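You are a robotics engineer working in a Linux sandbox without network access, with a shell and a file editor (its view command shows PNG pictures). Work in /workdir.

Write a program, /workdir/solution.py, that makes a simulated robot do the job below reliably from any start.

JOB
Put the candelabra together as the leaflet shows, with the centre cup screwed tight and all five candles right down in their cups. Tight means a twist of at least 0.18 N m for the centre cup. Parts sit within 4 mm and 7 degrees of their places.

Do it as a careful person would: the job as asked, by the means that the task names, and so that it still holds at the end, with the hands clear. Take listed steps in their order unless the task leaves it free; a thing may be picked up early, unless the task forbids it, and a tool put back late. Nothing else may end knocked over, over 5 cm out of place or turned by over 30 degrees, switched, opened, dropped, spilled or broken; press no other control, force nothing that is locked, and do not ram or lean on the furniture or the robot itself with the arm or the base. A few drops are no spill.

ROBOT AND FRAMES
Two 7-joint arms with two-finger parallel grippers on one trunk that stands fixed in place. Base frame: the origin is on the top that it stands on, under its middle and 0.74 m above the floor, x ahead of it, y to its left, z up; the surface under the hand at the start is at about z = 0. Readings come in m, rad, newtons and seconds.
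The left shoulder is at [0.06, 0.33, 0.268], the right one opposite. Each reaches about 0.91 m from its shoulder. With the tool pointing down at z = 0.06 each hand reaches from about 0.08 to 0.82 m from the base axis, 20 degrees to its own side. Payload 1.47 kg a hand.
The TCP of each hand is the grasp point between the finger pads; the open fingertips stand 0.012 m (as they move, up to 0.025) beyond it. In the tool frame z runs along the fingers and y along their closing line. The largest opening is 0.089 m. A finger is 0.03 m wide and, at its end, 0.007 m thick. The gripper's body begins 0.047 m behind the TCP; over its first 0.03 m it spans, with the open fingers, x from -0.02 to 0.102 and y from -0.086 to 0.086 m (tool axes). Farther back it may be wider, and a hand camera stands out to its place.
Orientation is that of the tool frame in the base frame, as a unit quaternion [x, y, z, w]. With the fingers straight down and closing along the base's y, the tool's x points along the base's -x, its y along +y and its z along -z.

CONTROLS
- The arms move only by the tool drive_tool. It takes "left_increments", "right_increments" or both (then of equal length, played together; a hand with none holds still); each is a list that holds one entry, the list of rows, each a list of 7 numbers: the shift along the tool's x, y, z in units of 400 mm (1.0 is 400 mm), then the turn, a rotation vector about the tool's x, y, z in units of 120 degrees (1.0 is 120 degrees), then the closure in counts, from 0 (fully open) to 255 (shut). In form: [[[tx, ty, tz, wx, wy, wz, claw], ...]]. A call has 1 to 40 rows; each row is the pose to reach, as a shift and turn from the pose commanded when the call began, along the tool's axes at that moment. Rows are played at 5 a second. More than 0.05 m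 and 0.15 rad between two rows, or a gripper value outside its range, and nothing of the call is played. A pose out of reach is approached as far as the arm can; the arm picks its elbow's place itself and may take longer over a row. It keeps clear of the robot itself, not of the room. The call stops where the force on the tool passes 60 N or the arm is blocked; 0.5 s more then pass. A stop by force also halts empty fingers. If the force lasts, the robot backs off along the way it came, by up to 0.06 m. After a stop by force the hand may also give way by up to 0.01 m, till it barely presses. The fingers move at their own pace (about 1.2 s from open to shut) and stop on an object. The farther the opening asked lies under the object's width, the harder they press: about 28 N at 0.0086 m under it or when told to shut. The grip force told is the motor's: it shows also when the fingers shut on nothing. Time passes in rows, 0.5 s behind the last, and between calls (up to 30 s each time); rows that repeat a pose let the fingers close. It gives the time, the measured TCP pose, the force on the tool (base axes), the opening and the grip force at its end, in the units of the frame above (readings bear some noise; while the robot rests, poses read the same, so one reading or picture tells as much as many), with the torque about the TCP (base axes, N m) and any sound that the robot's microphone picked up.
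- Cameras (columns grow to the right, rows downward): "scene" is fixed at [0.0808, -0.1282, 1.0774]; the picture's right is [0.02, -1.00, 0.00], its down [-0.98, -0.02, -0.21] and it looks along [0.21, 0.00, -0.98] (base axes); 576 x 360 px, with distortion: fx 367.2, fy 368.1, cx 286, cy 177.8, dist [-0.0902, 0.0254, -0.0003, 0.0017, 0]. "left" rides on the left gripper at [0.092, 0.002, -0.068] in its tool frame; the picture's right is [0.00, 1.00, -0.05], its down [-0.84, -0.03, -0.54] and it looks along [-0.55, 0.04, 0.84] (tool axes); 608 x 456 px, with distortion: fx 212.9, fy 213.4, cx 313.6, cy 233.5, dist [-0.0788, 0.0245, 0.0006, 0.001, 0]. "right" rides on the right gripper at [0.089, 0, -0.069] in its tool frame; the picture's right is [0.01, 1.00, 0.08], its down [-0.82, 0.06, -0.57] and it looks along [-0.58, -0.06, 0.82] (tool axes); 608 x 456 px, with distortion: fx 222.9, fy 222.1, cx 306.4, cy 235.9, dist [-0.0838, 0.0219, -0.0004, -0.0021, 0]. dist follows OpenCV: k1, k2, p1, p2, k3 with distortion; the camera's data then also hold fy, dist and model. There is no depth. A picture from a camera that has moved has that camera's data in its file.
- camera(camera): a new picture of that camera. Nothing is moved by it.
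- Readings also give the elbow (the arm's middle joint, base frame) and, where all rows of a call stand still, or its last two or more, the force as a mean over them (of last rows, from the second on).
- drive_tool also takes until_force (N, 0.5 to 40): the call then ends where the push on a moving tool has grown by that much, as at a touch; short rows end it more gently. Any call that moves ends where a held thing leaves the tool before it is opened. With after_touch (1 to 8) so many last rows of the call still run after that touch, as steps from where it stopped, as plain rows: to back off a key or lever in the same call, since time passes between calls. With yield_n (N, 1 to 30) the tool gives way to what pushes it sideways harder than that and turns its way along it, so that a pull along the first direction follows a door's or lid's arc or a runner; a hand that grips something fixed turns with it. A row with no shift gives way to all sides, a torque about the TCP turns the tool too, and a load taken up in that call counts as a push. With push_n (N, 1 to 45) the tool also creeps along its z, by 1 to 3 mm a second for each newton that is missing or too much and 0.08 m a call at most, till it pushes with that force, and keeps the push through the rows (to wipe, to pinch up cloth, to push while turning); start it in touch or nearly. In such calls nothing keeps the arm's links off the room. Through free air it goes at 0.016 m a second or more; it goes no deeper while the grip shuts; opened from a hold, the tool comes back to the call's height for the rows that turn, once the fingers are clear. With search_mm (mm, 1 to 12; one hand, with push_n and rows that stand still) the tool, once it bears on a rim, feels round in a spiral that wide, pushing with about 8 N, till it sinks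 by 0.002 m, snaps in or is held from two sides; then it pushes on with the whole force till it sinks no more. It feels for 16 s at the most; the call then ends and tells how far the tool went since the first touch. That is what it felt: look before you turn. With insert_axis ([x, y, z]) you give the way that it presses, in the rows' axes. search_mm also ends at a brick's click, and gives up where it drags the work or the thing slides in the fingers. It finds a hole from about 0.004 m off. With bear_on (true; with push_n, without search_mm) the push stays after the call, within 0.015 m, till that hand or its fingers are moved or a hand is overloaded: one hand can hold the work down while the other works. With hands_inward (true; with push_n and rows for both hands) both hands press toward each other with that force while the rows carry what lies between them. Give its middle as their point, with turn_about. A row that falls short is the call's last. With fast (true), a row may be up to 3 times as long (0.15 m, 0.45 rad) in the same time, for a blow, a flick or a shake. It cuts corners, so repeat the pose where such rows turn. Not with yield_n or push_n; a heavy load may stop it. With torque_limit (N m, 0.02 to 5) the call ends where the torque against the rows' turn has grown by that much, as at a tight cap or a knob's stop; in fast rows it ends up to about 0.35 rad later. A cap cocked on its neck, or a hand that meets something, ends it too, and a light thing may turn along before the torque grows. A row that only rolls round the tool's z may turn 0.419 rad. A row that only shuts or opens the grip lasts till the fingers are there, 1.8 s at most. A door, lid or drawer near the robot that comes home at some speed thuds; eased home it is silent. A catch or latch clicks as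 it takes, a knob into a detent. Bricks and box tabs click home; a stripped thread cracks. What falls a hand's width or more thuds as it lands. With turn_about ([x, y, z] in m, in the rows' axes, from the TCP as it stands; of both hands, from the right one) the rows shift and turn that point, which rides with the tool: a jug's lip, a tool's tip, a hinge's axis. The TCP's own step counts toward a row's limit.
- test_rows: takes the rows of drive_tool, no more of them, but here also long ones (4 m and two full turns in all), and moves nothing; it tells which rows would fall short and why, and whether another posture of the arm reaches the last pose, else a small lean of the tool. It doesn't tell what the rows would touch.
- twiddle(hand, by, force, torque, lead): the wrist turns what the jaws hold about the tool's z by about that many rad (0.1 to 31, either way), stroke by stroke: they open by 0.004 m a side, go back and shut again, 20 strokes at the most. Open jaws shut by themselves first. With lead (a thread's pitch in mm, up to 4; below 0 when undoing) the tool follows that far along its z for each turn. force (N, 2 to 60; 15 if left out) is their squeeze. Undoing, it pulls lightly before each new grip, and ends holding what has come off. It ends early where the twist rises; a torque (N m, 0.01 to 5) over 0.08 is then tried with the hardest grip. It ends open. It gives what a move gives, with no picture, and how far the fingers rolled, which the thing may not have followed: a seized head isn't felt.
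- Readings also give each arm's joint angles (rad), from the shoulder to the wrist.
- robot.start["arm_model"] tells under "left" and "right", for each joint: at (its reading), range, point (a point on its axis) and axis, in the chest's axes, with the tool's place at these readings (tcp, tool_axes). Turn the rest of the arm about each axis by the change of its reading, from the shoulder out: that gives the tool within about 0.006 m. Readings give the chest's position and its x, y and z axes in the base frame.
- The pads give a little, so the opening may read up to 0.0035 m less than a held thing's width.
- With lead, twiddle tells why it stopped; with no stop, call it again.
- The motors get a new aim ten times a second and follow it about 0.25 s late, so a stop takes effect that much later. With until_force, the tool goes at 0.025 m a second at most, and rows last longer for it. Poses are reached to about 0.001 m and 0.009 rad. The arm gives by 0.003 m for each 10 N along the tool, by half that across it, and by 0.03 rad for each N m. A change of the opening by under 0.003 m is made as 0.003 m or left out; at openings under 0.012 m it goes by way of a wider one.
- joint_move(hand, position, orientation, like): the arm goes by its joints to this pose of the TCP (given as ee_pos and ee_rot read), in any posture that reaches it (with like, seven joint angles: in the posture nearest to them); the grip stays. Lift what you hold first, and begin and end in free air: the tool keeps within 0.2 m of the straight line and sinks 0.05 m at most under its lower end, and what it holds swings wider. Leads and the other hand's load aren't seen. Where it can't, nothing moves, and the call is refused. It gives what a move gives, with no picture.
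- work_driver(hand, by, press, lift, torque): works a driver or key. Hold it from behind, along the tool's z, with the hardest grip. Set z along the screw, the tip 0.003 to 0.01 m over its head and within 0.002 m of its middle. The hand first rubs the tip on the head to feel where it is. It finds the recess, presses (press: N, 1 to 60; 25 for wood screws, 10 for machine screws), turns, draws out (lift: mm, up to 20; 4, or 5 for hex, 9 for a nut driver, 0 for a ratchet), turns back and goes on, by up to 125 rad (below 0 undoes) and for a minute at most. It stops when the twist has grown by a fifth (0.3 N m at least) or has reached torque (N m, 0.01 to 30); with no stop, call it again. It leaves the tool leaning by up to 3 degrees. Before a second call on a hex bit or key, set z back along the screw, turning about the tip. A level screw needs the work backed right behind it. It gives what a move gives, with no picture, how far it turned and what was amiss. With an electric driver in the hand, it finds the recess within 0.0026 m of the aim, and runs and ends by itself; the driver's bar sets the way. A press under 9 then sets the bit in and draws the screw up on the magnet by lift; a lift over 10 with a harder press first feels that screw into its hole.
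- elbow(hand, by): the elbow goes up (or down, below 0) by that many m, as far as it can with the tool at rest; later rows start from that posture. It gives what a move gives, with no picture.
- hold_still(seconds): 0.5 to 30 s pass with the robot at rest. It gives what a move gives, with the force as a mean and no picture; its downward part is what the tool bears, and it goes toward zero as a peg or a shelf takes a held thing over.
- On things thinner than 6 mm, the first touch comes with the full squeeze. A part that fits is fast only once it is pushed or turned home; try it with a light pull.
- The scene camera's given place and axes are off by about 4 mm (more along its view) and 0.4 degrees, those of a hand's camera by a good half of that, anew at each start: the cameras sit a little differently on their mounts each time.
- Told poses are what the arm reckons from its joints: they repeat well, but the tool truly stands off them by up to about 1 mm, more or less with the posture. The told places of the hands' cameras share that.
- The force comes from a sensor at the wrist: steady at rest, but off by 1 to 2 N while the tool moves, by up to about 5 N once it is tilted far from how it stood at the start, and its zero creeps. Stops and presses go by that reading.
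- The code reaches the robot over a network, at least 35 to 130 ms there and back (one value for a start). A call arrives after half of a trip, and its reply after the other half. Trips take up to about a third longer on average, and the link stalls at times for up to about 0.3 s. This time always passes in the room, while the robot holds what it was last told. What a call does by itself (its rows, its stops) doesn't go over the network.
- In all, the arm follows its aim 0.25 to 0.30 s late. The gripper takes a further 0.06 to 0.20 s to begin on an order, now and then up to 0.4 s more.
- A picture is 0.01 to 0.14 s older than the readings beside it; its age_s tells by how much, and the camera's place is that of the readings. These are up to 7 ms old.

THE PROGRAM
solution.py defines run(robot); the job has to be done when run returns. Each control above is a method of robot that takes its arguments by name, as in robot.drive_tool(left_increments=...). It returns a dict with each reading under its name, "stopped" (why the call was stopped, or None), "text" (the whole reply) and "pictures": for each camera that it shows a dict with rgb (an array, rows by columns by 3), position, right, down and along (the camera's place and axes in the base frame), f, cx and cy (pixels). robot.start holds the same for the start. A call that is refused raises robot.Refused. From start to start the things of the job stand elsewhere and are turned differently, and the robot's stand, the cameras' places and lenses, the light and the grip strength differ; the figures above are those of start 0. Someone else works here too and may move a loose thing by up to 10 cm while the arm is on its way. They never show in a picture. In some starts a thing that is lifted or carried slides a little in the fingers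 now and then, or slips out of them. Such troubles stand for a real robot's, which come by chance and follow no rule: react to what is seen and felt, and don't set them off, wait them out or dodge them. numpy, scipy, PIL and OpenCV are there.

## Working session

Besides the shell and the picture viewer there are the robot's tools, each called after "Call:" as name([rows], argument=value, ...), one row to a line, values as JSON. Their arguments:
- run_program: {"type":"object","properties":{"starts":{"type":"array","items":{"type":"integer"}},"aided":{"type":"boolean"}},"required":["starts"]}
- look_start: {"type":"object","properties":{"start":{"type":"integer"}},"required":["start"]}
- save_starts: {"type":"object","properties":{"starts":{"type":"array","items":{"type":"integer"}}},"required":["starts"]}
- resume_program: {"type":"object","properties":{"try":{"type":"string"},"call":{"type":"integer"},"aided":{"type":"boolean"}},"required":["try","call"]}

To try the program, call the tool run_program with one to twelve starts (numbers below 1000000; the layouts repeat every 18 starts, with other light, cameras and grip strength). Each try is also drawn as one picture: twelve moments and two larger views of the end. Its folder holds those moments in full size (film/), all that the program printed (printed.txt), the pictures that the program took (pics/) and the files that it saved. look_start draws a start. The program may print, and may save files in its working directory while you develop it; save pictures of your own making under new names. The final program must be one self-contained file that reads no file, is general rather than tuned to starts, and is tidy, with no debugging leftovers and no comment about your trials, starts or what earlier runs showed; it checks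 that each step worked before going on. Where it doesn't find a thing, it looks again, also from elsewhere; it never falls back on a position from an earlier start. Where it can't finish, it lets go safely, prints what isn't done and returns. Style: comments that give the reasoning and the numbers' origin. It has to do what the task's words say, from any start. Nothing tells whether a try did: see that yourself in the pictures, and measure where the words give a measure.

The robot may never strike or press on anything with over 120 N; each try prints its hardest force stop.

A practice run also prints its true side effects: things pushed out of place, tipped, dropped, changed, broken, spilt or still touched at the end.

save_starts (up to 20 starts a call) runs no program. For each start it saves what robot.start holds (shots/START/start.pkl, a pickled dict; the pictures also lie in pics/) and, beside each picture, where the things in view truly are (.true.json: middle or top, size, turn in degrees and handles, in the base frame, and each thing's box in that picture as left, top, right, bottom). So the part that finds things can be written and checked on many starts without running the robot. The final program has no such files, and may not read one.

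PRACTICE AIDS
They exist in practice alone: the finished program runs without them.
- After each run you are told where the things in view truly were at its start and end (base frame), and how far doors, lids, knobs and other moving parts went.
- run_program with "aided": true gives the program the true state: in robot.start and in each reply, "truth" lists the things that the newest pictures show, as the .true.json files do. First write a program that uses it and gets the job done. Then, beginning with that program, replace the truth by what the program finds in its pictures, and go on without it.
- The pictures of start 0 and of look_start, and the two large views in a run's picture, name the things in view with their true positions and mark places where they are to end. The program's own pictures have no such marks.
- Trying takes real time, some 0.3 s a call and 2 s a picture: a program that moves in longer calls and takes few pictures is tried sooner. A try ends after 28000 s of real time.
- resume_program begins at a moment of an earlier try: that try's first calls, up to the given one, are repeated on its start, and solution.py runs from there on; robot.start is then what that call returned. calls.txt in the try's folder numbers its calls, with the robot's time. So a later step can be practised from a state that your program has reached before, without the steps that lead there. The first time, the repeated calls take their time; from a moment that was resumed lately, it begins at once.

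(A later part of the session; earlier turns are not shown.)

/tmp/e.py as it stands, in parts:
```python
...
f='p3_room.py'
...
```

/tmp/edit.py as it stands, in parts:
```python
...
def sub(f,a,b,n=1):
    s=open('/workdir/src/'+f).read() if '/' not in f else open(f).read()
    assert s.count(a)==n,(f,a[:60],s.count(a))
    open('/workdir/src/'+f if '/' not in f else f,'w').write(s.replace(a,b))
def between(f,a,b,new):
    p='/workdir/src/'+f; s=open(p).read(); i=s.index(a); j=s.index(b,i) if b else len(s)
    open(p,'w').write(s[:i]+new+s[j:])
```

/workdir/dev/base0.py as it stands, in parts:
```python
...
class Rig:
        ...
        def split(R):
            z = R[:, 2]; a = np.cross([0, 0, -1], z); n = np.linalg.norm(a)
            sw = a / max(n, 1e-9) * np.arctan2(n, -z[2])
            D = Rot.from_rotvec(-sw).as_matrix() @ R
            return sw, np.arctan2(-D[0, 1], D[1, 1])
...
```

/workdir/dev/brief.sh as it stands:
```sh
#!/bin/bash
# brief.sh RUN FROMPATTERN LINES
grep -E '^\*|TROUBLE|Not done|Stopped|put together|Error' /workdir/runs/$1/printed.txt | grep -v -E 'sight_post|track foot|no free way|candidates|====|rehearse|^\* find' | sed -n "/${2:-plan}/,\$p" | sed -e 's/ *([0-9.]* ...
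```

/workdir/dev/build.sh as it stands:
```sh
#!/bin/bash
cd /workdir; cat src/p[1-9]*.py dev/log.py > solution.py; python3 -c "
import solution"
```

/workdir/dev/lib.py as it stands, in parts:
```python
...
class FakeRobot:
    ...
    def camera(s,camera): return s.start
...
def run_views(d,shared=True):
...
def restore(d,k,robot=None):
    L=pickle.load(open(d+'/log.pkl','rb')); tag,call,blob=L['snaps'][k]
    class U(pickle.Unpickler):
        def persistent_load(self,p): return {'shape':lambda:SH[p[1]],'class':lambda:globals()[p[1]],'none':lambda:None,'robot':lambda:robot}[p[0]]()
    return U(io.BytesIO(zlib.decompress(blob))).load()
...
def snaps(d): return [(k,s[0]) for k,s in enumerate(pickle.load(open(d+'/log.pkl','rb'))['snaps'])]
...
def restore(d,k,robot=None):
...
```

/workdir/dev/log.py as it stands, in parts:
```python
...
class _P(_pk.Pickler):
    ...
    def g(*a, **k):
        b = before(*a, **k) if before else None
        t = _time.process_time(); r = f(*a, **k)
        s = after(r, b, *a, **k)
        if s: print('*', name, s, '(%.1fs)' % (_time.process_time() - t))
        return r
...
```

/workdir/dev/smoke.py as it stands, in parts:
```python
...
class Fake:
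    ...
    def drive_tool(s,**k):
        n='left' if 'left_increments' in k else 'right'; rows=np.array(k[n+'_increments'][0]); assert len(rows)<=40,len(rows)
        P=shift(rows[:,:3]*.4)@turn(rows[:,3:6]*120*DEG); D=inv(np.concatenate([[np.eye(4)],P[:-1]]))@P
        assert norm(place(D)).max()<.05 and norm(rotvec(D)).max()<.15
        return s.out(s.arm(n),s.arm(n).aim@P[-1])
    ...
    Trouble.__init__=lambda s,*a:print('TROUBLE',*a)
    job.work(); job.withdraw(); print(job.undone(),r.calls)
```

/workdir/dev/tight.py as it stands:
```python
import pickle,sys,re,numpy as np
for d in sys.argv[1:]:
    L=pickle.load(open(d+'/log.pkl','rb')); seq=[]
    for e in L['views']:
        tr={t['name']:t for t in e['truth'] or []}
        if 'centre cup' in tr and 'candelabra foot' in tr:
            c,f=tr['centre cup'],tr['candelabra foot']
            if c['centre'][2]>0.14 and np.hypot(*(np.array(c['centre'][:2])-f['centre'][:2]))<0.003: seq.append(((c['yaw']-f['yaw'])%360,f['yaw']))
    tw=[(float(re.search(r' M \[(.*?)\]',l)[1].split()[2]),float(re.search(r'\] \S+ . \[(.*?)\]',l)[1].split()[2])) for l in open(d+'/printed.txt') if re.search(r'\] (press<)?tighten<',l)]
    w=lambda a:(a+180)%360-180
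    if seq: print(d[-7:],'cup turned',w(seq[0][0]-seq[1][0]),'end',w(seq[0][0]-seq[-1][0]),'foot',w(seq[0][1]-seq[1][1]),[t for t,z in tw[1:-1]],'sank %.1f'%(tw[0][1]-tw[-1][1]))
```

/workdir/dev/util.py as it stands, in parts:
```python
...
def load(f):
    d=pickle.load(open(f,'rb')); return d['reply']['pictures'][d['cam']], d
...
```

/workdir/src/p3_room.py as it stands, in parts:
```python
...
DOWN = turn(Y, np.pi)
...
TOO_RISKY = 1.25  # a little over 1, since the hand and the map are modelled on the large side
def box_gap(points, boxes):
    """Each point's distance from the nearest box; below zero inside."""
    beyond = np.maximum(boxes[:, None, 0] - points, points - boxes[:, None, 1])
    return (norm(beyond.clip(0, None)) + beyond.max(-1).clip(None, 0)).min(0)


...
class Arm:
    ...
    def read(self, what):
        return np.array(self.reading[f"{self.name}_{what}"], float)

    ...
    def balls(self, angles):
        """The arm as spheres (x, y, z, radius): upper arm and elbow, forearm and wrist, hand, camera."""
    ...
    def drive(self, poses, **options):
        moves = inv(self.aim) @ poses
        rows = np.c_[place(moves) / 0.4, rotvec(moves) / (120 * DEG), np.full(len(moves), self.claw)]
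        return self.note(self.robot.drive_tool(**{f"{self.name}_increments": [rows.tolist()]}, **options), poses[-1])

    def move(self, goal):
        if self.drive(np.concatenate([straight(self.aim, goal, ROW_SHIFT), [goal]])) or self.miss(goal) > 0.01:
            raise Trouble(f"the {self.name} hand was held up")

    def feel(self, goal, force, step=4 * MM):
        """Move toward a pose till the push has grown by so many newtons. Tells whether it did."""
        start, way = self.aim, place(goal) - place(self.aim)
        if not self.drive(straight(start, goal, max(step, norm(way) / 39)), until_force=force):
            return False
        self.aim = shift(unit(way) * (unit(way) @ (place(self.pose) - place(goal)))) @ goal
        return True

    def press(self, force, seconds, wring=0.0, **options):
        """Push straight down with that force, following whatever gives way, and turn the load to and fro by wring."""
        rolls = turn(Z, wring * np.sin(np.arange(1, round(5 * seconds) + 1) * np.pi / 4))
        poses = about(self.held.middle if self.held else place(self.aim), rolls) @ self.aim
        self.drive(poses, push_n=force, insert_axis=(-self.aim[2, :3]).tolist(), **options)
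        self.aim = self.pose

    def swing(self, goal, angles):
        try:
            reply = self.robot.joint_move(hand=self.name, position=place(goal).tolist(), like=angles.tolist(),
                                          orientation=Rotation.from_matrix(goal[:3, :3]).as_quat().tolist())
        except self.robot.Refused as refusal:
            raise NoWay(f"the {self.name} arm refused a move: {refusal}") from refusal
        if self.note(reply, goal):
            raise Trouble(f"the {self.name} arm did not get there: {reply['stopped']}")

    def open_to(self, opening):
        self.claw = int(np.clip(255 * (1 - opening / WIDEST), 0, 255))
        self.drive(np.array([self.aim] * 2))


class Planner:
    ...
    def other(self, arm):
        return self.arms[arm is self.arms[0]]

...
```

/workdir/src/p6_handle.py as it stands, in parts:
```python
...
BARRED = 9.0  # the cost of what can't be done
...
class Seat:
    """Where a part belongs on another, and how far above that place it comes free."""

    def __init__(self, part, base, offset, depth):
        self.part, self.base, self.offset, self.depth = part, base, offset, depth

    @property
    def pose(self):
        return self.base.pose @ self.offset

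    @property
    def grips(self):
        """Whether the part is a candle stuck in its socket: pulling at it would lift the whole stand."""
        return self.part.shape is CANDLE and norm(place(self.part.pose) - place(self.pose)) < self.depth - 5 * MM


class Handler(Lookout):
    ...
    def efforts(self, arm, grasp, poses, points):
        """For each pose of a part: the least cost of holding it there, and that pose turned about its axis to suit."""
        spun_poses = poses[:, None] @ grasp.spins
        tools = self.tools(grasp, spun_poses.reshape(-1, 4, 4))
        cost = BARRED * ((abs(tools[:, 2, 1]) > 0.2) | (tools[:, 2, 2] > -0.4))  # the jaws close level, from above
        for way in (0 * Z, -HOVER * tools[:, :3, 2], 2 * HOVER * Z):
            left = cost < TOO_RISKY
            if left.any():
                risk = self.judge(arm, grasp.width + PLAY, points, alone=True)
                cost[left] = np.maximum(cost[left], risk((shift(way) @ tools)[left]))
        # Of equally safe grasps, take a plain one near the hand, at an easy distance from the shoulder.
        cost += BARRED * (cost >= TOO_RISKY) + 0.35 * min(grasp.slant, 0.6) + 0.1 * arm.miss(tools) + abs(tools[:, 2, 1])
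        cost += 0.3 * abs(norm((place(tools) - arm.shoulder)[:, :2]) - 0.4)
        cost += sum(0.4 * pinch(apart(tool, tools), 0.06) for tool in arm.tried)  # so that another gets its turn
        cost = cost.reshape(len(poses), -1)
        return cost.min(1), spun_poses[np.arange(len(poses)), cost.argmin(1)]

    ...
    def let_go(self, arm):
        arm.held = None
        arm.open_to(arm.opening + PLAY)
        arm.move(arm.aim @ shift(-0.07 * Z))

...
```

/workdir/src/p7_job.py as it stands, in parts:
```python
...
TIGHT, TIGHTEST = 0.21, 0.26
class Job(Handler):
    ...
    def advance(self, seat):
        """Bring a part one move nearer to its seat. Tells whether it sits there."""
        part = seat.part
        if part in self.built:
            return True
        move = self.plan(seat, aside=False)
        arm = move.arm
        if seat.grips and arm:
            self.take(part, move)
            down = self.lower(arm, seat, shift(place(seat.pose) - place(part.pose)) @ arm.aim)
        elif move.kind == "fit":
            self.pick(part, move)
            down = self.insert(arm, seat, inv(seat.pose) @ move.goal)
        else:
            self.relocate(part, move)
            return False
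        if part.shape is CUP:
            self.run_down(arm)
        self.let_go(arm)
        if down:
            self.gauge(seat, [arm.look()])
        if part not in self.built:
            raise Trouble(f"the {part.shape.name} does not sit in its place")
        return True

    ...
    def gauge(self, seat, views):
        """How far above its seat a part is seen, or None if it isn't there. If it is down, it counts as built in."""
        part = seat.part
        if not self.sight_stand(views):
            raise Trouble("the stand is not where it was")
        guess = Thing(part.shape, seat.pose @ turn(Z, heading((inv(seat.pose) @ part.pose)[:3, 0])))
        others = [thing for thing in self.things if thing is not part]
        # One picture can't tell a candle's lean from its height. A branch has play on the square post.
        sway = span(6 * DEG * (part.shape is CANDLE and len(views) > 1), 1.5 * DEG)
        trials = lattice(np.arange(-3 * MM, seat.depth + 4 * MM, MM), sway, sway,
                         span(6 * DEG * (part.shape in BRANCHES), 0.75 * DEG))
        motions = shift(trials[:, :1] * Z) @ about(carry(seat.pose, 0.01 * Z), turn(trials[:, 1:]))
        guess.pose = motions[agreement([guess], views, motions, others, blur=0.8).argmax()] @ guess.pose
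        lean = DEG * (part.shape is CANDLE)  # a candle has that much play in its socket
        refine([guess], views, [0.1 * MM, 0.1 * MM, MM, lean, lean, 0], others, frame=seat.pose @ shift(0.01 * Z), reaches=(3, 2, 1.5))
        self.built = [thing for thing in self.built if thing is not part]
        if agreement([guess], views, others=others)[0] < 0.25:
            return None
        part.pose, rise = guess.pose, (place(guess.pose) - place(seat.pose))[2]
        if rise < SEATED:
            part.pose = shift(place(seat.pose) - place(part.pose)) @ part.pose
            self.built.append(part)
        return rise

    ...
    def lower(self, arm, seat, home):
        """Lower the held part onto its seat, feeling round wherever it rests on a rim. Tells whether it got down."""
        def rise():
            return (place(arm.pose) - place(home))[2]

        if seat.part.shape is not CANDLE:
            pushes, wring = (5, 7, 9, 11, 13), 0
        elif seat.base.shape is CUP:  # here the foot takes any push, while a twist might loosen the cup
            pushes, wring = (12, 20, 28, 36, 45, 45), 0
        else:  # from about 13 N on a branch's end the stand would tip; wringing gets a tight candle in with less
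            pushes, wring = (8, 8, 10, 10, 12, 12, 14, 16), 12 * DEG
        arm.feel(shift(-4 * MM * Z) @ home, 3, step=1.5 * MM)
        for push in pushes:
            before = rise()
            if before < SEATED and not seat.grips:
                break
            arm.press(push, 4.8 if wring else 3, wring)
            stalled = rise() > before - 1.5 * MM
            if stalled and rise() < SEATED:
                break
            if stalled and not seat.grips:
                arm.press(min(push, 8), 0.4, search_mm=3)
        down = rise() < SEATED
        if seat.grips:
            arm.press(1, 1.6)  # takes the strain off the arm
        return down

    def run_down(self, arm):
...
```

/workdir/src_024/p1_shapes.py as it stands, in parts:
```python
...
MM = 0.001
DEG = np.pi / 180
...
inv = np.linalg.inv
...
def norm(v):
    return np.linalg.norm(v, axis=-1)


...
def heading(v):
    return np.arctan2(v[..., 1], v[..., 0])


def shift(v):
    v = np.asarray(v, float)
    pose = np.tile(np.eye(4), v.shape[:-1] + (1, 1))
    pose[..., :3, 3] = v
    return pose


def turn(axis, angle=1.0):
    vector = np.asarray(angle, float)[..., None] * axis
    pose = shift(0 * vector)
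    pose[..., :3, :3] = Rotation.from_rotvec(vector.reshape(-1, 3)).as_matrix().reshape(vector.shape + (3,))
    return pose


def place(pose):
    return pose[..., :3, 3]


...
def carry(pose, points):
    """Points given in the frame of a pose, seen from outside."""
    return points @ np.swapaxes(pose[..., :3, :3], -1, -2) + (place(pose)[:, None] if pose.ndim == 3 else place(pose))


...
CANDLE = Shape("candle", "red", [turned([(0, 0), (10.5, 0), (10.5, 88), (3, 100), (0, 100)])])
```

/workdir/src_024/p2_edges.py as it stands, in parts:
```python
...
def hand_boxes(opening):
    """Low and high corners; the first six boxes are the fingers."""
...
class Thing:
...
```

```bash
cd /workdir && cat > dev/centre2.py <<'EOF'
import sys,re,glob
for d in sys.argv[1:]:
    T=open(d+'/printed.txt').read().split('\n'); seat=None; out=[]; cur=[]
    for l in T:
        m=re.match(r'\* plan #(\d+) candle',l)
        if m: seat=int(m.group(1))
        elif l.startswith('* plan'): seat=None
        m=re.search(r'(feel|press)<lower<\w+ \w \[(.*?)\].* lean (\S+) F \[(.*?)\] M \[(.*?)\]',l)
        if m and seat: cur.append([[float(x) for x in m.group(k).split()] for k in (2,4,5)])
        m=re.match(r'\* lower candle (\w+) calls \d+ off\(tool\) \[(.*?)\]',l)
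        if m and cur:
            home=cur[-1][0][2]+float(m.group(2).split()[2])
            if seat in (9,11,12): out.append('| #%d '%seat+' '.join('%.0f(%.2f)'%(p[2]-home,M[2]-cur[0][2][2]) for p,f,M in cur[1:]))
            cur=[]
    print(d[5:],' '.join(out)[:230])
EOF
python3 dev/centre2.py runs/021_start{0,2,11,7,8} runs/023_start{12,6} runs/024_start{35,14,17}; python3 dev/tight.py runs/024_start* | head -30; python3 -c "
import pickle;print(pickle.load(open('shots/0/start.pkl','rb'))['arm_model']['left']['range'])"
```

```text
021_start0 | #9 16(0.01) 11(0.01) 2(0.00) 0(0.00) | #11 16(-0.01) 10(0.00) 0(0.02) 0(0.05) | #12 16(-0.01) 16(-0.02) 8(0.00) -0(-0.02) -0(-0.01)
021_start2 | #9 17(0.00) 10(-0.01) 5(-0.01) -3(-0.02) -3(-0.04) | #11 17(0.00) 9(0.00) 1(0.01) 1(0.00) | #12 18(0.00) 9(-0.01) -2(0.00) -2(0.00)
021_start11 | #9 17(0.00) 6(-0.03) 5(0.00) 0(0.01) 0(0.02) | #11 13(0.01) 6(0.00) 0(0.01) 0(0.01) | #12 16(-0.01) 9(-0.01) 2(0.01) -0(0.00)
021_start7 | #9 16(-0.02) 7(-0.01) -1(-0.01) -1(-0.01) | #11 8(-0.01) 1(0.00) 1(-0.01) | #12 12(-0.01) 5(0.00) -1(0.00) -1(0.00)
021_start8 | #9 10(0.00) -0(-0.02) -0(-0.03) | #11 12(0.01) 4(0.00) -0(-0.01) -0(-0.02) | #12 16(0.00) 11(0.01) 2(0.00) -0(0.00)
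023_start12 | #9 10(0.19) 5(0.17) -0(0.23) -0(0.15) -0(0.01) | #11 7(0.09) -1(0.05) -1(0.13) -1(-0.02) | #12 15(0.01) 12(0.01) -2(0.00) -2(0.03) -2(-0.01)
023_start6 | #9 7(0.08) -0(0.12) -0(0.14) 0(0.00) | #11 6(0.12) -1(0.14) -2(0.11) -2(-0.02) | #12 18(0.00) 5(0.00) 4(0.01) 4(0.02) -30(0.03)
024_start35 | #9 11(0.19) 5(0.20) 0(0.12) 0(0.21) 0(0.03) | #11 10(0.18) 5(0.22) -0(0.19) -0(0.20) -0(0.11) | #12 15(0.00) 14(0.02) 10(0.01) -18(-0.03) | #12 9(0.01) 9(0.00) 8(0.02) -20(-0.03) | #12 8(-0.02) 8(-0.05) 6(-0.10) -19(-0.06) | #12
024_start14 | #9 -0(0.02) -0(0.06) -0(-0.01) | #11 -0(0.03) -0(0.03) -0(-0.01) | #12 12(0.01) -1(0.03) -1(0.02) -1(-0.03)
024_start17 | #9 1(0.07) 1(0.06) 1(0.00) | #11 2(0.06) 0(0.08) 0(0.09) 0(0.00) | #12 -0(-0.01) -0(-0.03) -0(0.01)
start14 cup turned 18.0 end 18.0 foot 2.0 [0.15, 0.15, 0.18, 0.22, 0.2, 0.29, 0.37] sank 0.5
start16 cup turned 14.0 end 14.0 foot -1.0 [0.15, 0.17, 0.2, 0.28, 0.25, 0.3] sank 1.6
start17 cup turned 15.0 end 15.0 foot 1.0 [0.14, 0.15, 0.19, 0.23, 0.26, 0.3] sank 0.6
start18 cup turned 9.0 end 10.0 foot 0.0 [0.1, 0.1, 0.1, 0.05, 0.13, 0.18, 0.19, 0.21, 0.15, -0.07, 0.01, 0.09, 0.07, 0.03, -0.01, -0.02, 0.2, 0.25] sank 35.2
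start19 cup turned 15.0 end 14.0 foot 8.0 [0.15, 0.16, 0.2, 0.23, 0.27, 0.24, 0.23, 0.33] sank 0.8
start21 cup turned 16.0 end 16.0 foot 2.0 [0.14, 0.18, 0.23, 0.24, 0.28, 0.33] sank -0.3
start22 cup turned 17.0 end 17.0 foot 1.0 [0.14, 0.15, 0.18, 0.19, 0.25, 0.27] sank 0.2
start26 cup turned 16.0 end 16.0 foot 2.0 [0.13, 0.18, 0.21, 0.25, 0.2, 0.28, 0.3] sank 0.9
_start3 cup turned 15.0 end 16.0 foot 3.0 [0.12, 0.15, 0.14, 0.21, 0.26, 0.24, 0.29, 0.23] sank 1.1
start32 cup turned 15.0 end 16.0 foot 3.0 [0.14, 0.15, 0.18, 0.23, 0.27, 0.33] sank 0.5
start33 cup turned 17.0 end 17.0 foot 1.0 [0.15, 0.13, 0.2, 0.25, 0.21, 0.35] sank 0.0
start35 cup turned 16.0 end 16.0 foot 0.0 [0.15, 0.17, 0.21, 0.22, 0.27, 0.28] sank 0.2
[[-3.05433, 3.05433], [-2.02458, 2.05949], [-3.05433, 3.05433], [-0.05236, 3.15905], [-3.05433, 3.05433], [-1.65806, 3.10669], [-3.05433, 3.05433]]
```

```bash
cd /workdir && python3 dev/tight.py runs/021_start* runs/023_start* 2>&1 | cut -c1-150; cat dev/tight.py; sed -n '/def lower/,/return down/p' src_021/p7_job.py
```

```text
_start0 cup turned 14.0 end 15.0 foot 0.0 [0.14, 0.17, 0.2, 0.25, 0.3] sank 0.1
start10 cup turned 21.0 end 21.0 foot 2.0 [0.14, 0.14, 0.16, 0.22, 0.22, 0.23, 0.29, 0.33] sank 0.0
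start11 cup turned 18.0 end 18.0 foot 3.0 [0.12, 0.12, 0.15, 0.2, 0.18, 0.27, 0.32] sank 0.0
start12 cup turned 22.0 end 21.0 foot 4.0 [0.16, 0.16, 0.22, 0.24, 0.05, 0.21, 0.18, 0.26] sank 0.9
start13 cup turned 13.0 end 12.0 foot 0.0 [0.18, 0.21, 0.15, 0.18, 0.22, 0.27, 0.32] sank 1.3
_start2 cup turned 14.0 end 14.0 foot 0.0 [0.11, 0.17, 0.21, 0.25, 0.31] sank 0.1
_start5 cup turned 19.0 end 19.0 foot 0.0 [0.09, 0.13, 0.15, 0.19, 0.22, 0.13, 0.25, 0.3] sank 1.3
_start7 cup turned 19.0 end 19.0 foot 0.0 [0.17, 0.21, 0.22, 0.17, 0.27, 0.26, 0.29, 0.47] sank 1.3
_start8 cup turned 15.0 end 15.0 foot 3.0 [0.15, 0.15, 0.19, 0.24, 0.25, 0.27] sank 0.2
_start9 cup turned 14.0 end 14.0 foot 1.0 [0.16, 0.18, 0.21, 0.27, 0.32] sank 0.0
_start1 cup turned 13.0 end 13.0 foot 1.0 [0.15, 0.09, 0.25, 0.31] sank 1.6
start12 cup turned 17.0 end 17.0 foot 1.0 [0.14, 0.17, 0.22, 0.23, 0.28, 0.33] sank 0.0
start15 cup turned 18.0 end 18.0 foot -1.0 [0.1, 0.04, 0.19, 0.25, 0.23] sank 0.0
start18 cup turned 8.0 end 9.0 foot 1.0 [0.04, 0.13, 0.2, 0.22, 0.2, 0.16, 0.18, 0.15] sank 5.3
_start2 cup turned 17.0 end 17.0 foot 0.0 [0.13, 0.17, 0.19, 0.2, 0.24, 0.32] sank 0.3
_start6 cup turned 14.0 end 14.0 foot 4.0 [0.09, 0.14, 0.17, 0.2, 0.23, 0.27, 0.34] sank 0.0
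import pickle,sys,re,numpy as np
for d in sys.argv[1:]:
    L=pickle.load(open(d+'/log.pkl','rb')); seq=[]
    for e in L['views']:
        tr={t['name']:t for t in e['truth'] or []}
        if 'centre cup' in tr and 'candelabra foot' in tr:
            c,f=tr['centre cup'],tr['candelabra foot']
            if c['centre'][2]>0.14 and np.hypot(*(np.array(c['centre'][:2])-f['centre'][:2]))<0.003: seq.append(((c['yaw']-f['yaw'])%360,f['yaw']))
    tw=[(float(re.search(r' M \[(.*?)\]',l)[1].split()[2]),float(re.search(r'\] \S+ . \[(.*?)\]',l)[1].split()[2])) for l in open(d+'/printed.txt') if re.search(r'\] (press<)?tighten<',l)]
    w=lambda a:(a+180)%360-180
    if seq: print(d[-7:],'cup turned',w(seq[0][0]-seq[1][0]),'end',w(seq[0][0]-seq[-1][0]),'foot',w(seq[0][1]-seq[1][1]),[t for t,z in tw[1:-1]],'sank %.1f'%(tw[0][1]-tw[-1][1]))
    def lower(self, arm, seat, home):
        """Lower the held part onto its seat, feeling round wherever it rests on a rim. Tells whether it got down."""
        def rise():
            return (place(arm.pose) - place(home))[2]

        arm.feel(shift(-4 * MM * Z) @ home, 3, step=1.5 * MM)
        # At about 19 N on the long branch's end the stand would tip.
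        for push in (5, 7, 9, 11, 13):
            before = rise()
            if before > SEATED:
                arm.press(push, 3)
                if rise() > before - 1.5 * MM and not seat.grips:
                    arm.press(min(push, 8), 0.4, search_mm=3, insert_axis=(-arm.aim[2, :3]).tolist())
        if seat.grips:
            arm.press(10, 1.6)
        return rise() < SEATED

    def run_down(self, arm):
        """Spin the cup down its thread with a light grip."""
        arm.held = None
        arm.open_to(HOLDS[CUP][0] + 0.01)
        arm.move(plumb(arm, place(self.foot.pose) * (1, 1, 0) + place(arm.pose) * Z))
        # The stud is an M8, of 1.25 mm pitch, and takes a good four turns.
        for _ in range(4):
            if arm.note(self.robot.twiddle(hand=arm.name, by=4 * np.pi, force=15, lead=1.25, torque=0.08)):
                return
        raise Trouble("the centre cup turns without end")

    def tighten(self, seat):
        """Twist the cup by its collar, where the pads have most leverage, and read the torque at the wrist."""
        points = self.obstacles([seat.part])
        points = points[norm((points - place(seat.pose))[:, :2]) > 0.021]
        costs, poses = self.efforts(seat.part, seat.pose[None], STRAIGHT, points)
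        arm = self.arms[costs.argmin()]
        # The jaws close across the short branch, whose bows rise beside the collar.
        tools = seat.pose @ turn(Z, np.array([100, -80]) * DEG) @ shift((0.0155 + fingertip(0.034)) * Z) @ DOWN
        risk = self.judge(arm, 0.046, points, alone=True)
        tool = tools[(risk(tools) + risk(tools @ turn(Z, 24 * DEG)) + 0.1 * arm.miss(tools)).argmin()]
        arm.open_to(0.046)
        self.travel(arm, shift(HOVER * Z) @ tool)
        if arm.feel(tool, 5):
            raise Trouble("the hand met something beside the centre cup")
        idle, twists = arm.read("moment")[2], [0]
        arm.open_to(0)
        # By its own weight the foot may hold on the cloth to 0.2 N m only, so the hand presses it down.
        # Too much of that uses up the pads' friction; later tries vary it.
        push = (14, 22, 8)[self.mishaps % 3]
        arm.drive(np.array([arm.aim] * 5), push_n=push, bear_on=True)
        while len(twists) < 9 and np.mean(twists[-2:]) < TIGHTEST:
            arm.drive(np.array([arm.aim @ turn(Z, 3 * DEG)] * 3), push_n=push, bear_on=True)
            twists.append(arm.read("moment")[2] - idle)
            self.tight |= bool(np.mean(twists[-2:]) > TIGHT)
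        arm.drive(np.array([arm.aim] * 8), push_n=1)
        arm.aim = arm.pose
        self.let_go(arm)
        if not self.sight_stand([arm.look()]):
            self.regain_stand()
        if not self.tight:
            raise Trouble("the centre cup does not get tight")
        return True

    def inspect(self):
        """Look the candles over once more; the rest is locked by them and by the cup. What seems amiss gets a closer look."""
        views = self.circle(carry(self.foot.pose, 0.2 * Z), [0.25] * 3)
        for seat in self.seats:
            if seat.part.shape is CANDLE:
                self.gauge(seat, views)
            if seat.part not in self.built:
                self.gauge(seat, self.circle_seat(seat))

    def work(self):
        self.prepare()
        for _ in range(3):
            for seat in self.seats:
                self.persist(self.advance, seat)
                if seat.part.shape is CUP and not self.tight:
                    self.persist(self.tighten, seat)
            self.inspect()
            if not self.undone():
                return

    def undone(self):
        loose = [f"a {seat.part.shape.name} is not in its place" for seat in self.seats if seat.part not in self.built]
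        return (loose if self.seats else ["nothing is put together"]) + ["the centre cup is not tight"] * (not self.tight)

    def withdraw(self):
        """Leave the hands empty and well clear of the work."""
        with contextlib.suppress(Trouble):
            self.free_hands()
        for arm in self.arms if self.built else ():
            with contextlib.suppress(Trouble):
                self.park(arm, np.array([(*thing.middle, thing.shape.radius) for thing in self.built]))


def run(robot):
    job = Job(robot)
    try:
        job.work()
    except (Trouble, Hopeless) as trouble:
        print("Stopped:", trouble)
    job.withdraw()
    print("Not done: " + "; ".join(job.undone()) if job.undone() else "The candelabra is put together.")
```

```bash
cd /workdir && grep -E '\] (press<)?tighten<' runs/024_start35/printed.txt | sed -e 's/ q \[[^]]*\]//' -e 's/  */ /g' | cut -c1-150 | tail -3; cat > solution.py <<'EOF'
import numpy as np
def run(robot):
    h='left' if robot.start['left_opening']<0.036 and robot.start['left_finger_force']>10 else 'right'
    def yaw():
        tr={t['name']:t for t in robot.camera(camera=h)['truth']}
        return [tr[n]['yaw'] for n in ('centre cup','candelabra foot') if n in tr]
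    print(yaw())
    for d,n in ((-1.5,12),(1.5,14),(-3,3)):
        out=[]
        for k in range(n):
            r=robot.drive_tool(**{h+'_increments':[[[0,0,0,0,0,d/120,255]]*3]},push_n=12,bear_on=True); out.append(r[h+'_moment'][2])
        print(d,out,yaw())
EOF
```

```text
 [282] tighten<persist<work r [446.7 130.1 181. ] e [ 0.3 0.2 -0.2] yaw -179.0 lean 0.2 F [-4.1 -5.2 13.4] M [-0.13 0.13 0.27] op 34.1 t 685.0 
 [283] tighten<persist<work r [446.9 130.1 180.9] e [ 0.5 0.2 -0.3] yaw 178.1 lean 0.3 F [-4. -5.8 14.6] M [-0.15 0.21 0.28] op 34.1 t 686.2 
 [284] press<tighten<persist r [446.9 130.1 180.9] e [ 0.5 0.2 -0.3] yaw 178.1 lean 0.3 F [ 0.9 -0.1 1.3] M [0.04 0.04 0.24] op 34.1 t 688.5 
```

Call:
resume_program(try="024_start35", call=283, aided=true)

```text
start 35: the program ran to its end; ended at 724 s after 33 calls; force stops 0; side effects: cand cup is still touched; picture: runs/026_start35/film.png
truly, at the start (base frame, m): long branch middle [0.671, 0.184, 0.013], turned -125.0 degrees; spacer bead middle [0.313, 0.276, 0.003], turned 80.0 degrees; short branch middle [0.399, -0.106, 0.013], turned -151.0 degrees; drip pan middle [0.565, 0.366, -0.003], turned 16.0 degrees; drip pan middle [0.548, 0.264, -0.003], turned 94.0 degrees; drip pan middle [0.68, 0.379, -0.003], turned 43.0 degrees; drip pan middle [0.372, 0.21, -0.003], turned -117.0 degrees; red candle middle [0.264, 0.011, 0.046], turned -29.0 degrees; red candle middle [0.216, -0.025, 0.046], turned -160.0 degrees; red candle middle [0.167, -0.06, 0.046], turned -15.0 degrees; red candle middle [0.275, -0.056, 0.046], turned -118.0 degrees; red candle middle [0.227, -0.091, 0.046], turned -110.0 degrees; centre cup middle [0.33, 0.028, 0.009], turned 139.0 degrees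; candelabra foot middle [0.445, 0.13, 0.072], turned -85.0 degrees; candle holder block middle [0.233, -0.049, 0.004], turned -144.0 degrees; leaflet middle [0.821, 0.111, 0.124], turned -130.0 degrees
truly, at the end (base frame, m): long branch middle [0.446, 0.13, 0.108], turned -85.0 degrees; spacer bead middle [0.446, 0.131, 0.114], turned 62.0 degrees; short branch middle [0.445, 0.13, 0.146], turned 5.0 degrees; drip pan middle [0.565, 0.366, -0.003], turned 16.0 degrees; drip pan middle [0.548, 0.264, -0.003], turned 94.0 degrees; drip pan middle [0.68, 0.379, -0.003], turned 43.0 degrees; drip pan middle [0.372, 0.21, -0.003], turned -117.0 degrees; red candle middle [0.264, 0.011, 0.046], turned -29.0 degrees; red candle middle [0.216, -0.025, 0.046], turned -160.0 degrees; red candle middle [0.167, -0.06, 0.046], turned -15.0 degrees; red candle middle [0.275, -0.056, 0.046], turned -118.0 degrees; red candle middle [0.227, -0.091, 0.046], turned -110.0 degrees; centre cup middle [0.445, 0.131, 0.164], turned 75.0 degrees; candelabra foot middle [0.445, 0.131, 0.072], turned -85.0 degrees; candle holder block middle [0.233, -0.049, 0.004], turned -144.0 degrees; leaflet middle [0.821, 0.111, 0.124], turned -130.0 degrees
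[70.0, -85.0]
-1.5 [-0.22, -0.25, -0.23, -0.21, -0.19, -0.19, -0.18, -0.17, -0.13, -0.11, -0.1, -0.08] [86.0, -85.0]
1.5 [0.13, 0.13, 0.15, 0.14, 0.17, 0.19, 0.21, 0.22, 0.25, 0.27, 0.28, 0.29, 0.32, 0.34] [67.0, -85.0]
-3 [-0.26, -0.24, -0.21] [75.0, -85.0]
```

```bash
cd /workdir && python3 - <<'EOF'
exec(open('dev/edit.py').read())
f='p3_room.py'
between(f,"    def press(self","    def swing(self",'''    def press(self, force, seconds, wring=0.0, **options):
        """Push the load down along its axis, following whatever gives way, and turn it to and fro by wring."""
        # The last stroke is a clockwise one: had the centre cup followed its candle, that would draw it tight again.
        rolls = turn(Z, wring * np.sin(np.arange(1, round(5 * seconds) + 1) * np.pi / 8) ** 2)
        load = self.grip if self.held else DOWN
        self.drive(self.aim @ load @ rolls @ inv(load), push_n=force, insert_axis=(-load[:3, 2]).tolist(), **options)
        self.aim = self.pose

''')
f='p6_handle.py'
sub(f,'''    @property
    def grips(self):''','''    @property
    def aligned(self):
        """Its pose, turned about the upright as the part now is."""
        return self.pose @ turn(Z, heading((inv(self.pose) @ self.part.pose)[:3, 0]))

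    @property
    def grips(self):''')
f='p7_job.py'
sub(f,"Thing(part.shape, seat.pose @ turn(Z, heading((inv(seat.pose) @ part.pose)[:3, 0])))","Thing(part.shape, seat.aligned)")
sub(f,'''            down = self.lower(arm, seat, shift(place(seat.pose) - place(part.pose)) @ arm.aim)
''','''            home = seat.aligned @ inv(arm.grip)
            arm.move(shift(place(part.pose) - place(seat.pose)) @ home)  # if it is cocked, this sets it straight
            down = self.lower(arm, seat, home)
''')
between(f,"        if seat.part.shape is not CANDLE:\n            pushes","        arm.feel(shift(-4 * MM * Z) @ home",'''        # From about 13 N on a branch's end the stand would tip. Wringing gets a tight candle in with less.
        pushes, wring = ((8, 8, 10, 10, 12, 12, 14, 16), 24 * DEG) if seat.part.shape is CANDLE else ((5, 7, 9, 11, 13), 0)
''')
sub(f,'''        if seat.grips:
            arm.press(1, 1.6)  # takes''','''        if wring:
            arm.press(1, 1.6)  # takes''')
between(f,"        idle, twists = ","        arm.press(1, 1.6)\n        self.let_go(arm)\n        if not self.sight_stand",'''        idle, twists, sunk = arm.read("moment")[2], [0], 0
        arm.open_to(0)
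        for step in [0] + [3 * DEG] * 8:  # each step adds some 0.035 N m
            # By its own weight the foot may hold on the cloth to 0.2 N m only, so the hand presses it down, and harder
            # at a further try. That uses up some of the pads' friction, so it eases off if they slide.
            push = np.interp(sunk, (0, 5 * MM), (14 + 4 * min(self.mishaps, 2), 5))
            arm.drive(np.array([arm.aim @ turn(Z, step)] * (3 if step else 5)), push_n=push, bear_on=True)
            twists.append(arm.read("moment")[2] - idle)
            twist, sunk = np.mean(twists[-2:]), (place(tool) - place(arm.pose))[2]
            if sunk > 0.012:  # the fingers are about to reach the hub below
                break
            self.tight |= bool(twist > TIGHT)
            if twist > TIGHTEST:
                break
''')
EOF
dev/build.sh; for s in 35 17; do W=200 dev/ctx.sh 024_start$s "met something" 8 0 2; done; for s in 19 22; do  W=200 dev/ctx.sh 024_start$s "not between" 7 0 1; done
```

```text
 [290] travel<take<pick r [371. 210.3 169.9] yaw 22.7 lean 0.3 F [ 0.2 -0.6 1.4] op 74.7 t 700.4 
 [291] travel<take<pick r [371.4 210. 75.8] yaw 22.6 lean 0.1 F [ 0.1 -0.7 1.2] op 74.7 t 701.5 
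 [292] look 74 right
* track drip pan 0.71 err [ 1.3 -0.1 0.4] tilt 0.0/0 (0.0s)
 [293] feel<take<pick r [372.6 209.9 22.2] yaw 22.6 lean 0.2 F [ 0.2 -1.3 2.2] op 74.7 t 705.4 STOP 16 (right hand): the force on the tool changed by as mu {'stopped in row 16 (right hand)': "the forc
 [294] move<take<pick r [372.7 209.7 26.3] yaw 22.6 lean 0.1 F [ 0.3 -0.8 1.4] op 74.7 t 706.4 
 [295] open_to<take<pick r [372.7 209.7 26.3] yaw 22.6 lean 0.1 F [ 0.3 -0.6 1.4] op 62.0 t 707.9 
 [296] feel<take<pick r [373.2 210.2 22.2] yaw 22.6 lean 0.1 F [ 0.5 -1. 1.6] op 62.0 t 709.5 STOP 5 (right hand): the force on the tool changed by as muc {'stopped in row 5 (right hand)': "the force 
 TROUBLE the right hand met something on its way to the drip pan [snap 11]
--
 [327] open_to<take<pick r [338.8 236.8 108.4] yaw 149.9 lean 20.0 F [ 0.3 -1. 1.6] op 74.7 t 768.0 
 [328] travel<take<pick r [338.9 237.5 170.1] yaw 149.9 lean 19.9 F [ 0.4 -1. 1.8] op 74.7 t 769.2 
 [329] travel<take<pick r [354.4 222. 167.7] yaw -82.2 lean 9.8 F [-0.1 -1. 1.4] op 74.7 t 772.7 
 [330] travel<take<pick r [372.1 210.1 170. ] yaw 45.1 lean 0.1 F [ 0.2 -0.8 1.5] op 74.7 t 776.2 
 [331] travel<take<pick r [372.7 209.6 76. ] yaw 45.0 lean 0.1 F [ 0.2 -0.5 1.6] op 74.7 t 777.2 
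 [332] look 84 right
* track drip pan 0.75 err [0.9 0.3 0.4] tilt 0.0/0 (0.0s)
 [333] feel<take<pick r [373. 210.6 43.7] yaw 45.0 lean 0.5 F [ 0.5 -0.5 1.5] op 74.7 t 780.2 STOP 11 (right hand): the force on the tool changed by as mu {'stopped in row 11 (right hand)': "the force
 TROUBLE the right hand met something on its way to the drip pan [snap 14]
 [285] travel<take<pick r [ 332.7 -277.6 471.7] yaw -78.2 lean 0.7 F [ 0.2 0.1 -0.1] op 75.5 t 686.9 
 [286] travel<take<pick r [ 332.8 -277.9 471.8] yaw -71.4 lean 0.8 F [ 0.3 0. -0.4] op 75.5 t 687.9 
 [287] travel<take<pick r [443.8 -57. 394.9] yaw -46.9 lean 0.4 F [ 0.4 0.1 -0.6] op 75.5 t 690.1 
 [288] travel<take<pick r [371. 209.6 229.8] yaw -22.4 lean 0.3 F [-0.2 -0.3 -0.3] op 75.5 t 691.6 
 [289] travel<take<pick r [371.5 210.1 75.3] yaw -22.5 lean 0.1 F [ 0.1 -0.2 -0.4] op 75.5 t 693.6 
 [290] look 69 right
* track drip pan 0.78 err [-0.7 -0.3 0.3] tilt 0.0/0 (0.0s)
 [291] feel<take<pick r [371.3 210.1 60.3] yaw -22.5 lean 0.3 F [-0.5 -0.1 0.7] op 75.5 t 695.7 STOP 6 (right hand): the force on the tool changed by as muc {'stopped in row 6 (right hand)': "the forc
 TROUBLE the right hand met something on its way to the drip pan [snap 8]
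 [296] travel<take<pick r [396.1 109. 212.5] yaw -82.5 lean 0.2 F [ 0.2 -0.6 0.1] op 75.5 t 702.5 
 [297] travel<take<pick r [471.2 96.1 169.8] yaw 22.7 lean 0.3 F [ 0.5 -0.7 0.3] op 75.5 t 705.5 
 [298] travel<take<pick r [471.7 96.3 74.6] yaw 22.6 lean 0.2 F [ 0.9 -0.6 -0.2] op 75.5 t 706.5 
 [299] look 77 right
* track drip pan 0.84 err [-0.5 0.3 0.1] tilt 0.0/0 (0.0s)
 [300] feel<take<pick r [472.5 95.2 15. ] yaw 22.6 lean 0.2 F [ 0.4 -0.6 0.9] op 76.2 t 710.5 
 [301] open_to<take<pick r [473.4 95.4 18.8] yaw 22.3 lean 0.5 F [ 0.3 -0.7 1.2] op 0.0 t 713.0 STOP 2 (right hand): the held thing left the tool; the comma {'stopped in row 2 (right hand)': 'the held
 TROUBLE the drip pan is not between the fingers as it should be [snap 13]
 [251] open_to<take<pick l [521.9 120.5 243.3] yaw -166.3 lean 0.3 F [-0.4 -0.1 -0.3] op 76.4 t 611.2 
 [252] travel<take<pick l [563.5 256.6 162.3] yaw 119.2 lean 0.3 F [-0.8 0. 0.1] op 76.4 t 613.8 
 [253] travel<take<pick l [548.4 398.2 84.3] yaw 45.1 lean 0.2 F [-0.5 -0.1 0.1] op 76.4 t 616.4 
 [254] look 64 left
* track drip pan 0.85 err [ 0.3 -0.2 0.2] tilt 0.0/0 (0.0s)
 [255] feel<take<pick l [548.3 395.6 24.4] yaw 45.1 lean 0.3 F [-0.4 -0.2 0. ] op 76.4 t 620.3 
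 [256] open_to<take<pick l [548.2 395.6 24.2] yaw 45.2 lean 0.3 F [-0.4 0.2 0. ] op 0.0 t 622.3 
 TROUBLE the drip pan is not between the fingers as it should be [snap 9]
```

```bash
cd /workdir && grep -E 'rehearse|plan #4' runs/024_start{35,17}/printed.txt | cut -c1-200; cat > /tmp/t.py <<'EOF'
exec(open('dev/lib.py').read())
for d,k in (('runs/024_start35',11),('runs/024_start35',14),('runs/024_start17',8)):
    job,loc=restore(d,k); arm=loc['arm']
    V,M,L=run_views(d,False)
    print(d,k,place(arm.pose),arm.read('joint angles'))
    for t in job.things:
        P=carry(inv(arm.pose),t.cloud); g=box_gap(P,hand_boxes(arm.opening))
        if g.min()<0.03: print('  ',t.shape.name,round(g.min()*1000,1),(P[g.argmin()]*1000).round())
    o=job.other(arm); A=arm.balls(arm.read('joint angles')[None])[0]; B=o.balls(o.read('joint angles')[None])[0]
    print('  arms gap',(norm(A[:,None,:3]-B[:,:3])-A[:,None,3]-B[:,3]).min())
EOF
python3 /tmp/t.py
```

```text
runs/024_start35/printed.txt:* rehearse [0.45, 0.15, 0.06, 1.12, 0.33, 0.06, 0.07, 0.12, 0.13, 0.02, 0.1, 0.03, 0.1] (14.6s)
runs/024_start35/printed.txt:* rehearse [0.45, 0.15, 0.06, 1.07, 0.33, 0.06, 0.07, 0.12, 0.13, 0.02, 0.1, 0.03, 0.1] (14.9s)
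runs/024_start35/printed.txt:* plan #4 drip pan right slant -0 cost 1.17 from [ 0.37  0.21 -0.01]/0 to [0.46 0.02 0.1 ]/0 fit (1.3s)
runs/024_start35/printed.txt:* plan #4 drip pan right slant -0 cost 1.29 from [ 0.37  0.21 -0.01]/0 to [0.46 0.02 0.1 ]/0 fit (1.3s)
runs/024_start35/printed.txt:* plan #4 drip pan right slant -22 cost 1.17 from [ 0.37  0.21 -0.01]/0 to [ 0.22  0.08 -0.01]/0 carry (2.6s)
runs/024_start35/printed.txt:* plan #4 drip pan right slant -0 cost 0.09 from [ 0.22  0.08 -0.01]/0 to [0.46 0.02 0.1 ]/0 fit (1.1s)
runs/024_start17/printed.txt:* rehearse [1.05, 0.15, 0.06, 1.05, 0.37, 0.06, 0.07, 0.12, 0.12, 0.02, 0.09, 0.03, 0.1] (13.7s)
runs/024_start17/printed.txt:* rehearse [1.05, 0.15, 0.06, 1.05, 0.32, 0.06, 0.07, 0.12, 0.12, 0.02, 0.09, 0.03, 0.1] (13.6s)
runs/024_start17/printed.txt:* plan #4 drip pan right slant -0 cost 1.13 from [ 0.37  0.21 -0.01]/0 to [0.33 0.12 0.1 ]/0 fit (1.4s)
runs/024_start17/printed.txt:* plan #4 drip pan right slant -0 cost 1.22 from [ 0.37  0.21 -0.01]/0 to [0.33 0.12 0.1 ]/0 fit (1.3s)
runs/024_start35 11 [0.37 0.21 0.02] [ 1.01  0.77  0.05  1.53 -0.04  0.83 -2.46]
   foot 6.7 [-17. -49.  23.]
   drip pan 3.1 [ -1. -28.  21.]
   long branch 2.5 [-57.   7. -83.]
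   bead 19.2 [-24. -88. -89.]
   short branch 12.2 [  35.  -63. -118.]
  arms gap 0.1536191394986171
runs/024_start35 14 [0.37 0.21 0.04] [ 1.01  0.73  0.05  1.54 -0.05  0.87 -2.85]
   foot 17.5 [ -1. -95. -38.]
   drip pan 26.2 [ 4. 26. 41.]
   long branch 2.0 [-15. -79. -53.]
   bead 13.7 [  3. -91. -67.]
   short branch 14.1 [ 25. -88. -91.]
   centre cup 21.8 [  6. -98. -98.]
  arms gap 0.15405457323257943
runs/024_start17 8 [0.37 0.21 0.06] [ 1.03  0.7   0.02  1.53 -0.02  0.9  -1.69]
   long branch 1.6 [  1. -79. -43.]
   short branch 3.2 [-53.  13. -81.]
  arms gap 0.14027000166323034
```

```bash
cd /workdir && python3 - <<'EOF'
exec(open('dev/edit.py').read())
sub('p6_handle.py','''        # Of equally safe grasps, take a plain one near the hand, at an easy distance from the shoulder.
        cost += BARRED * (cost >= TOO_RISKY) + 0.35 * min''','''        cost += np.where(cost < TOO_RISKY, cost ** 3, BARRED)  # a near miss is worse than a stopover
        # Of equally safe grasps, take a plain one near the hand, at an easy distance from the shoulder.
        cost += 0.35 * min''')
EOF
dev/brief.sh 024_start21 "short branch slipped" 40 | grep -v track; python3 -c "
exec(open('dev/lib.py').read()); print(snaps('runs/024_start21')[:24])"
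```

```text
 ! short slipped out of the left hand [snap 10]
identify short 0.44 err [2.1 0.6 1.4] yaw 0.4 tilt 77.5/79
 TROUBLE neither hand gets at the short [snap 13]
identify short 0.42 err [2.1 0.8 1.4] yaw 0.4 tilt 77.5/79
nudge short from [0.47 -0.1 0.02] to [0.45 -0.07 0.02]
identify short 0.43 err [2. 0.9 1.4] yaw 0.4 tilt 77.5/79
nudge short from [0.47 -0.1 0.02] to [0.51 -0.1 0.02]
identify short 0.38 err [1. 1.5 1.4] yaw -0.1 tilt 77.5/79
nudge short from [0.5 -0.1 0.02] to [0.5 -0.14 0.02]
identify short 0.42 err [1.5 1.3 1.4] yaw 0.7 tilt 77.5/79
nudge short from [0.5 -0.14 0.02] to [0.5 -0.18 0.02]
identify short 0.43 err [1.4 1.3 1.4] yaw 0.3 tilt 77.5/79
plan #2 short right slant 41 cost 3.07 from [0.48 -0.19 0.01]/78 to [0.5 -0.25 0.01]/25 drag
identify short 0.58 err [0.9 0.7 0.8] yaw 0.1 tilt 0.0/0
plan #2 short right slant -12 cost 1.04 from [0.5 -0.25 -0.]/0 to [0.42 0. -0.]/0 carry
sight_held short agree 0.47 moved [0. 0.3 -1.2] [0.3 0.1 -0.] err [-0.1 0.6 1.6] yaw 0.4 tilt 0.5/1
plan #2 short left slant -0 cost 0.21 from [0.42 0. -0.]/0 to [0.34 -0.26 0.13]/0 fit
sight_held short agree 0.51 moved [-0.8 0.7 0.] [-0.4 0.1 -0.] err [1.1 1. 0.9] yaw 0.2 tilt 0.5/0
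lower short True calls 3 off(tool) [-0.9 1.2 -0.7]
gauge short rise -0.0 agree 0.51 err [0.5 0.1 0.8] yaw 0.2 tilt 0.0/0
plan #3 cup right slant -41 cost 2.25 from [0.27 -0.4 -0.]/0 to [0.42 -0.08 -0.]/0 carry
sight_held cup agree 0.57 moved [1.3 0.2 -0.4] [-0. 1.3 -0.] err [-2.3 3.3 0.5] tilt 1.4/0
plan #3 cup right slant -0 cost 0.74 from [0.42 -0.08 -0.]/0 to [0.34 -0.26 0.15]/0 fit
sight_held cup agree 0.51 moved [0.2 -0.2 -0.] [0.2 0.8 0.] err [1. 0.5 0.7] tilt 0.8/0
lower cup True calls 1 off(tool) [-0.4 -0.2 0.4]
gauge cup rise -0.2 agree 0.55 err [0.4 -0.3 0.8] tilt 0.0/0
plan #4 pan left slant -0 cost 0.22 from [0.3 -0.04 -0.]/0 to [0.44 -0.21 0.11]/0 fit
sight_held pan agree 0.82 moved [-0.8 -0. -0.] [0. -0.3 -0.] err [0.2 0.4 0.6] tilt 0.3/0
lower pan True calls 1 off(tool) [-0.3 0.1 0.5]
gauge pan rise 0.4 agree 0.83 err [0.7 0.9 0.6] tilt 0.0/0
plan #5 pan left slant -0 cost 0.51 from [0.23 -0.1 -0.]/0 to [0.24 -0.32 0.11]/0 fit
 ! left arm refused a move: it found no way there; nothing moved [snap 27]
sight_held pan agree 0.70 moved [-0.5 -0.2 0.] [-0.1 -0.2 0.] err [-0.3 0.3 0.6] tilt 0.1/0
[(0, 'set_aside'), (1, 'advance'), (2, 'advance'), (3, 'the long branch is not where it was'), (4, 'recover'), (5, 'advance'), (6, 'advance'), (7, 'advance'), (8, 'advance'), (9, 'advance'), (10, 'the short branch slipped out of the left hand'), (11, 'recover'), (12, 'advance'), (13, 'neither hand gets at the short branch'), (14, 'recover'), (15, 'advance'), (16, 'advance'), (17, 'advance'), (18, 'advance'), (19, 'advance'), (20, 'advance'), (21, 'advance'), (22, 'advance'), (23, 'advance')]
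```

```bash
cd /workdir && dev/build.sh && cat >> dev/smoke.py <<'EOF'
EOF
sed -i "s/    job.work(); job.withdraw()/    _p=job.plan\n    def plan(seat,aside):\n        m=_p(seat,aside); print(seat.part.shape.name,say(m) if m.arm else None); return m\n    job.plan=plan\n    job.work(); job.withdraw()/" dev/smoke.py && (time python3 dev/smoke.py runs/024_start3 1 > /tmp/s3.txt 2>&1 & python3 dev/smoke.py runs/024_start32 1 > /tmp/s32.txt 2>&1; wait); cut -c1-130 /tmp/s3.txt; echo; cut -c1-130 /tmp/s32.txt
```

```text
long branch left slant 12 cost 3.11 from [ 0.46 -0.06 -0.  ]/0 to [ 0.33 -0.26  0.09]/0 fit
bead right slant -22 cost 1.19 from [ 0.38 -0.42 -0.  ]/0 to [ 0.3  -0.04 -0.  ]/0 carry
bead left slant 0 cost 0.20 from [ 0.3  -0.04 -0.  ]/0 to [ 0.33 -0.26  0.11]/0 fit
TROUBLE no free way for the left hand
bead left slant 0 cost 0.15 from [ 0.3  -0.04 -0.  ]/0 to [ 0.33 -0.26  0.11]/0 fit
short branch right slant 0 cost 0.89 from [ 0.51 -0.5  -0.  ]/0 to [ 0.34  0.   -0.  ]/0 carry
short branch left slant 0 cost 0.20 from [ 0.34  0.   -0.  ]/0 to [ 0.33 -0.26  0.13]/0 fit
centre cup right slant -41 cost 1.50 from [ 0.27 -0.4  -0.  ]/0 to [ 0.3  -0.04 -0.  ]/0 carry
centre cup left slant 0 cost 0.26 from [ 0.3  -0.04 -0.  ]/0 to [ 0.33 -0.26  0.15]/0 fit
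drip pan left slant 62 cost 3.13 from [ 0.18 -0.29 -0.  ]/0 to [ 0.38 -0.04 -0.  ]/0 carry
drip pan left slant 0 cost 0.14 from [ 0.38 -0.04 -0.  ]/0 to [ 0.43 -0.2   0.11]/0 fit
drip pan left slant 0 cost 0.82 from [ 0.23 -0.1  -0.  ]/0 to [ 0.23 -0.32  0.11]/0 fit
drip pan left slant 0 cost 0.22 from [ 0.16 -0.07 -0.  ]/0 to [ 0.29 -0.19  0.15]/0 fit
drip pan right slant -12 cost 0.78 from [ 0.37  0.08 -0.  ]/0 to [ 0.38 -0.34  0.15]/0 fit
candle right slant -32 cost 1.71 from [ 0.23 -0.47  0.  ]/0 to [ 0.38 -0.04 -0.  ]/0 carry
candle right slant 0 cost 0.04 from [ 0.38 -0.04 -0.  ]/0 to [ 0.43 -0.2   0.12]/0 fit
candle right slant -62 cost 1.97 from [ 0.28 -0.52  0.  ]/0 to [ 0.26  0.   -0.  ]/0 carry
candle left slant -12 cost 0.81 from [ 0.26  0.   -0.  ]/0 to [ 0.23 -0.32  0.12]/0 fit
candle right slant -32 cost 1.59 from [ 0.21 -0.53  0.  ]/0 to [ 0.3  -0.04 -0.  ]/0 carry
candle left slant 0 cost 0.16 from [ 0.3  -0.04 -0.  ]/0 to [ 0.29 -0.19  0.15]/0 fit
TROUBLE no free way for the left hand
candle left slant 0 cost 0.11 from [ 0.3  -0.04 -0.  ]/0 to [ 0.29 -0.19  0.15]/0 fit
candle right slant -12 cost 0.97 from [ 0.26 -0.58  0.  ]/0 to [ 0.38 -0.34  0.15]/0 fit
candle right slant -12 cost 1.43 from [ 0.19 -0.58  0.  ]/0 to [ 0.33 -0.26  0.17]/0 fit
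[] 389

Traceback (most recent call last):
  File "/workdir/dev/smoke.py", line 34, in <module>
    job.work(); job.withdraw(); print(job.undone(),r.calls)
    ~~~~~~~~^^
  File "/workdir/src/p7_job.py", line 271, in work
    self.inspect()
    ~~~~~~~~~~~~^^
  File "/workdir/src/p7_job.py", line 257, in inspect
    views = self.circle(carry(self.foot.pose, 0.2 * Z), [0.25] * 3)
                              ^^^^^^^^^^^^^^
AttributeError: 'NoneType' object has no attribute 'pose'
real	1m50.962s
user	2m22.912s
sys	0m0.249s
```

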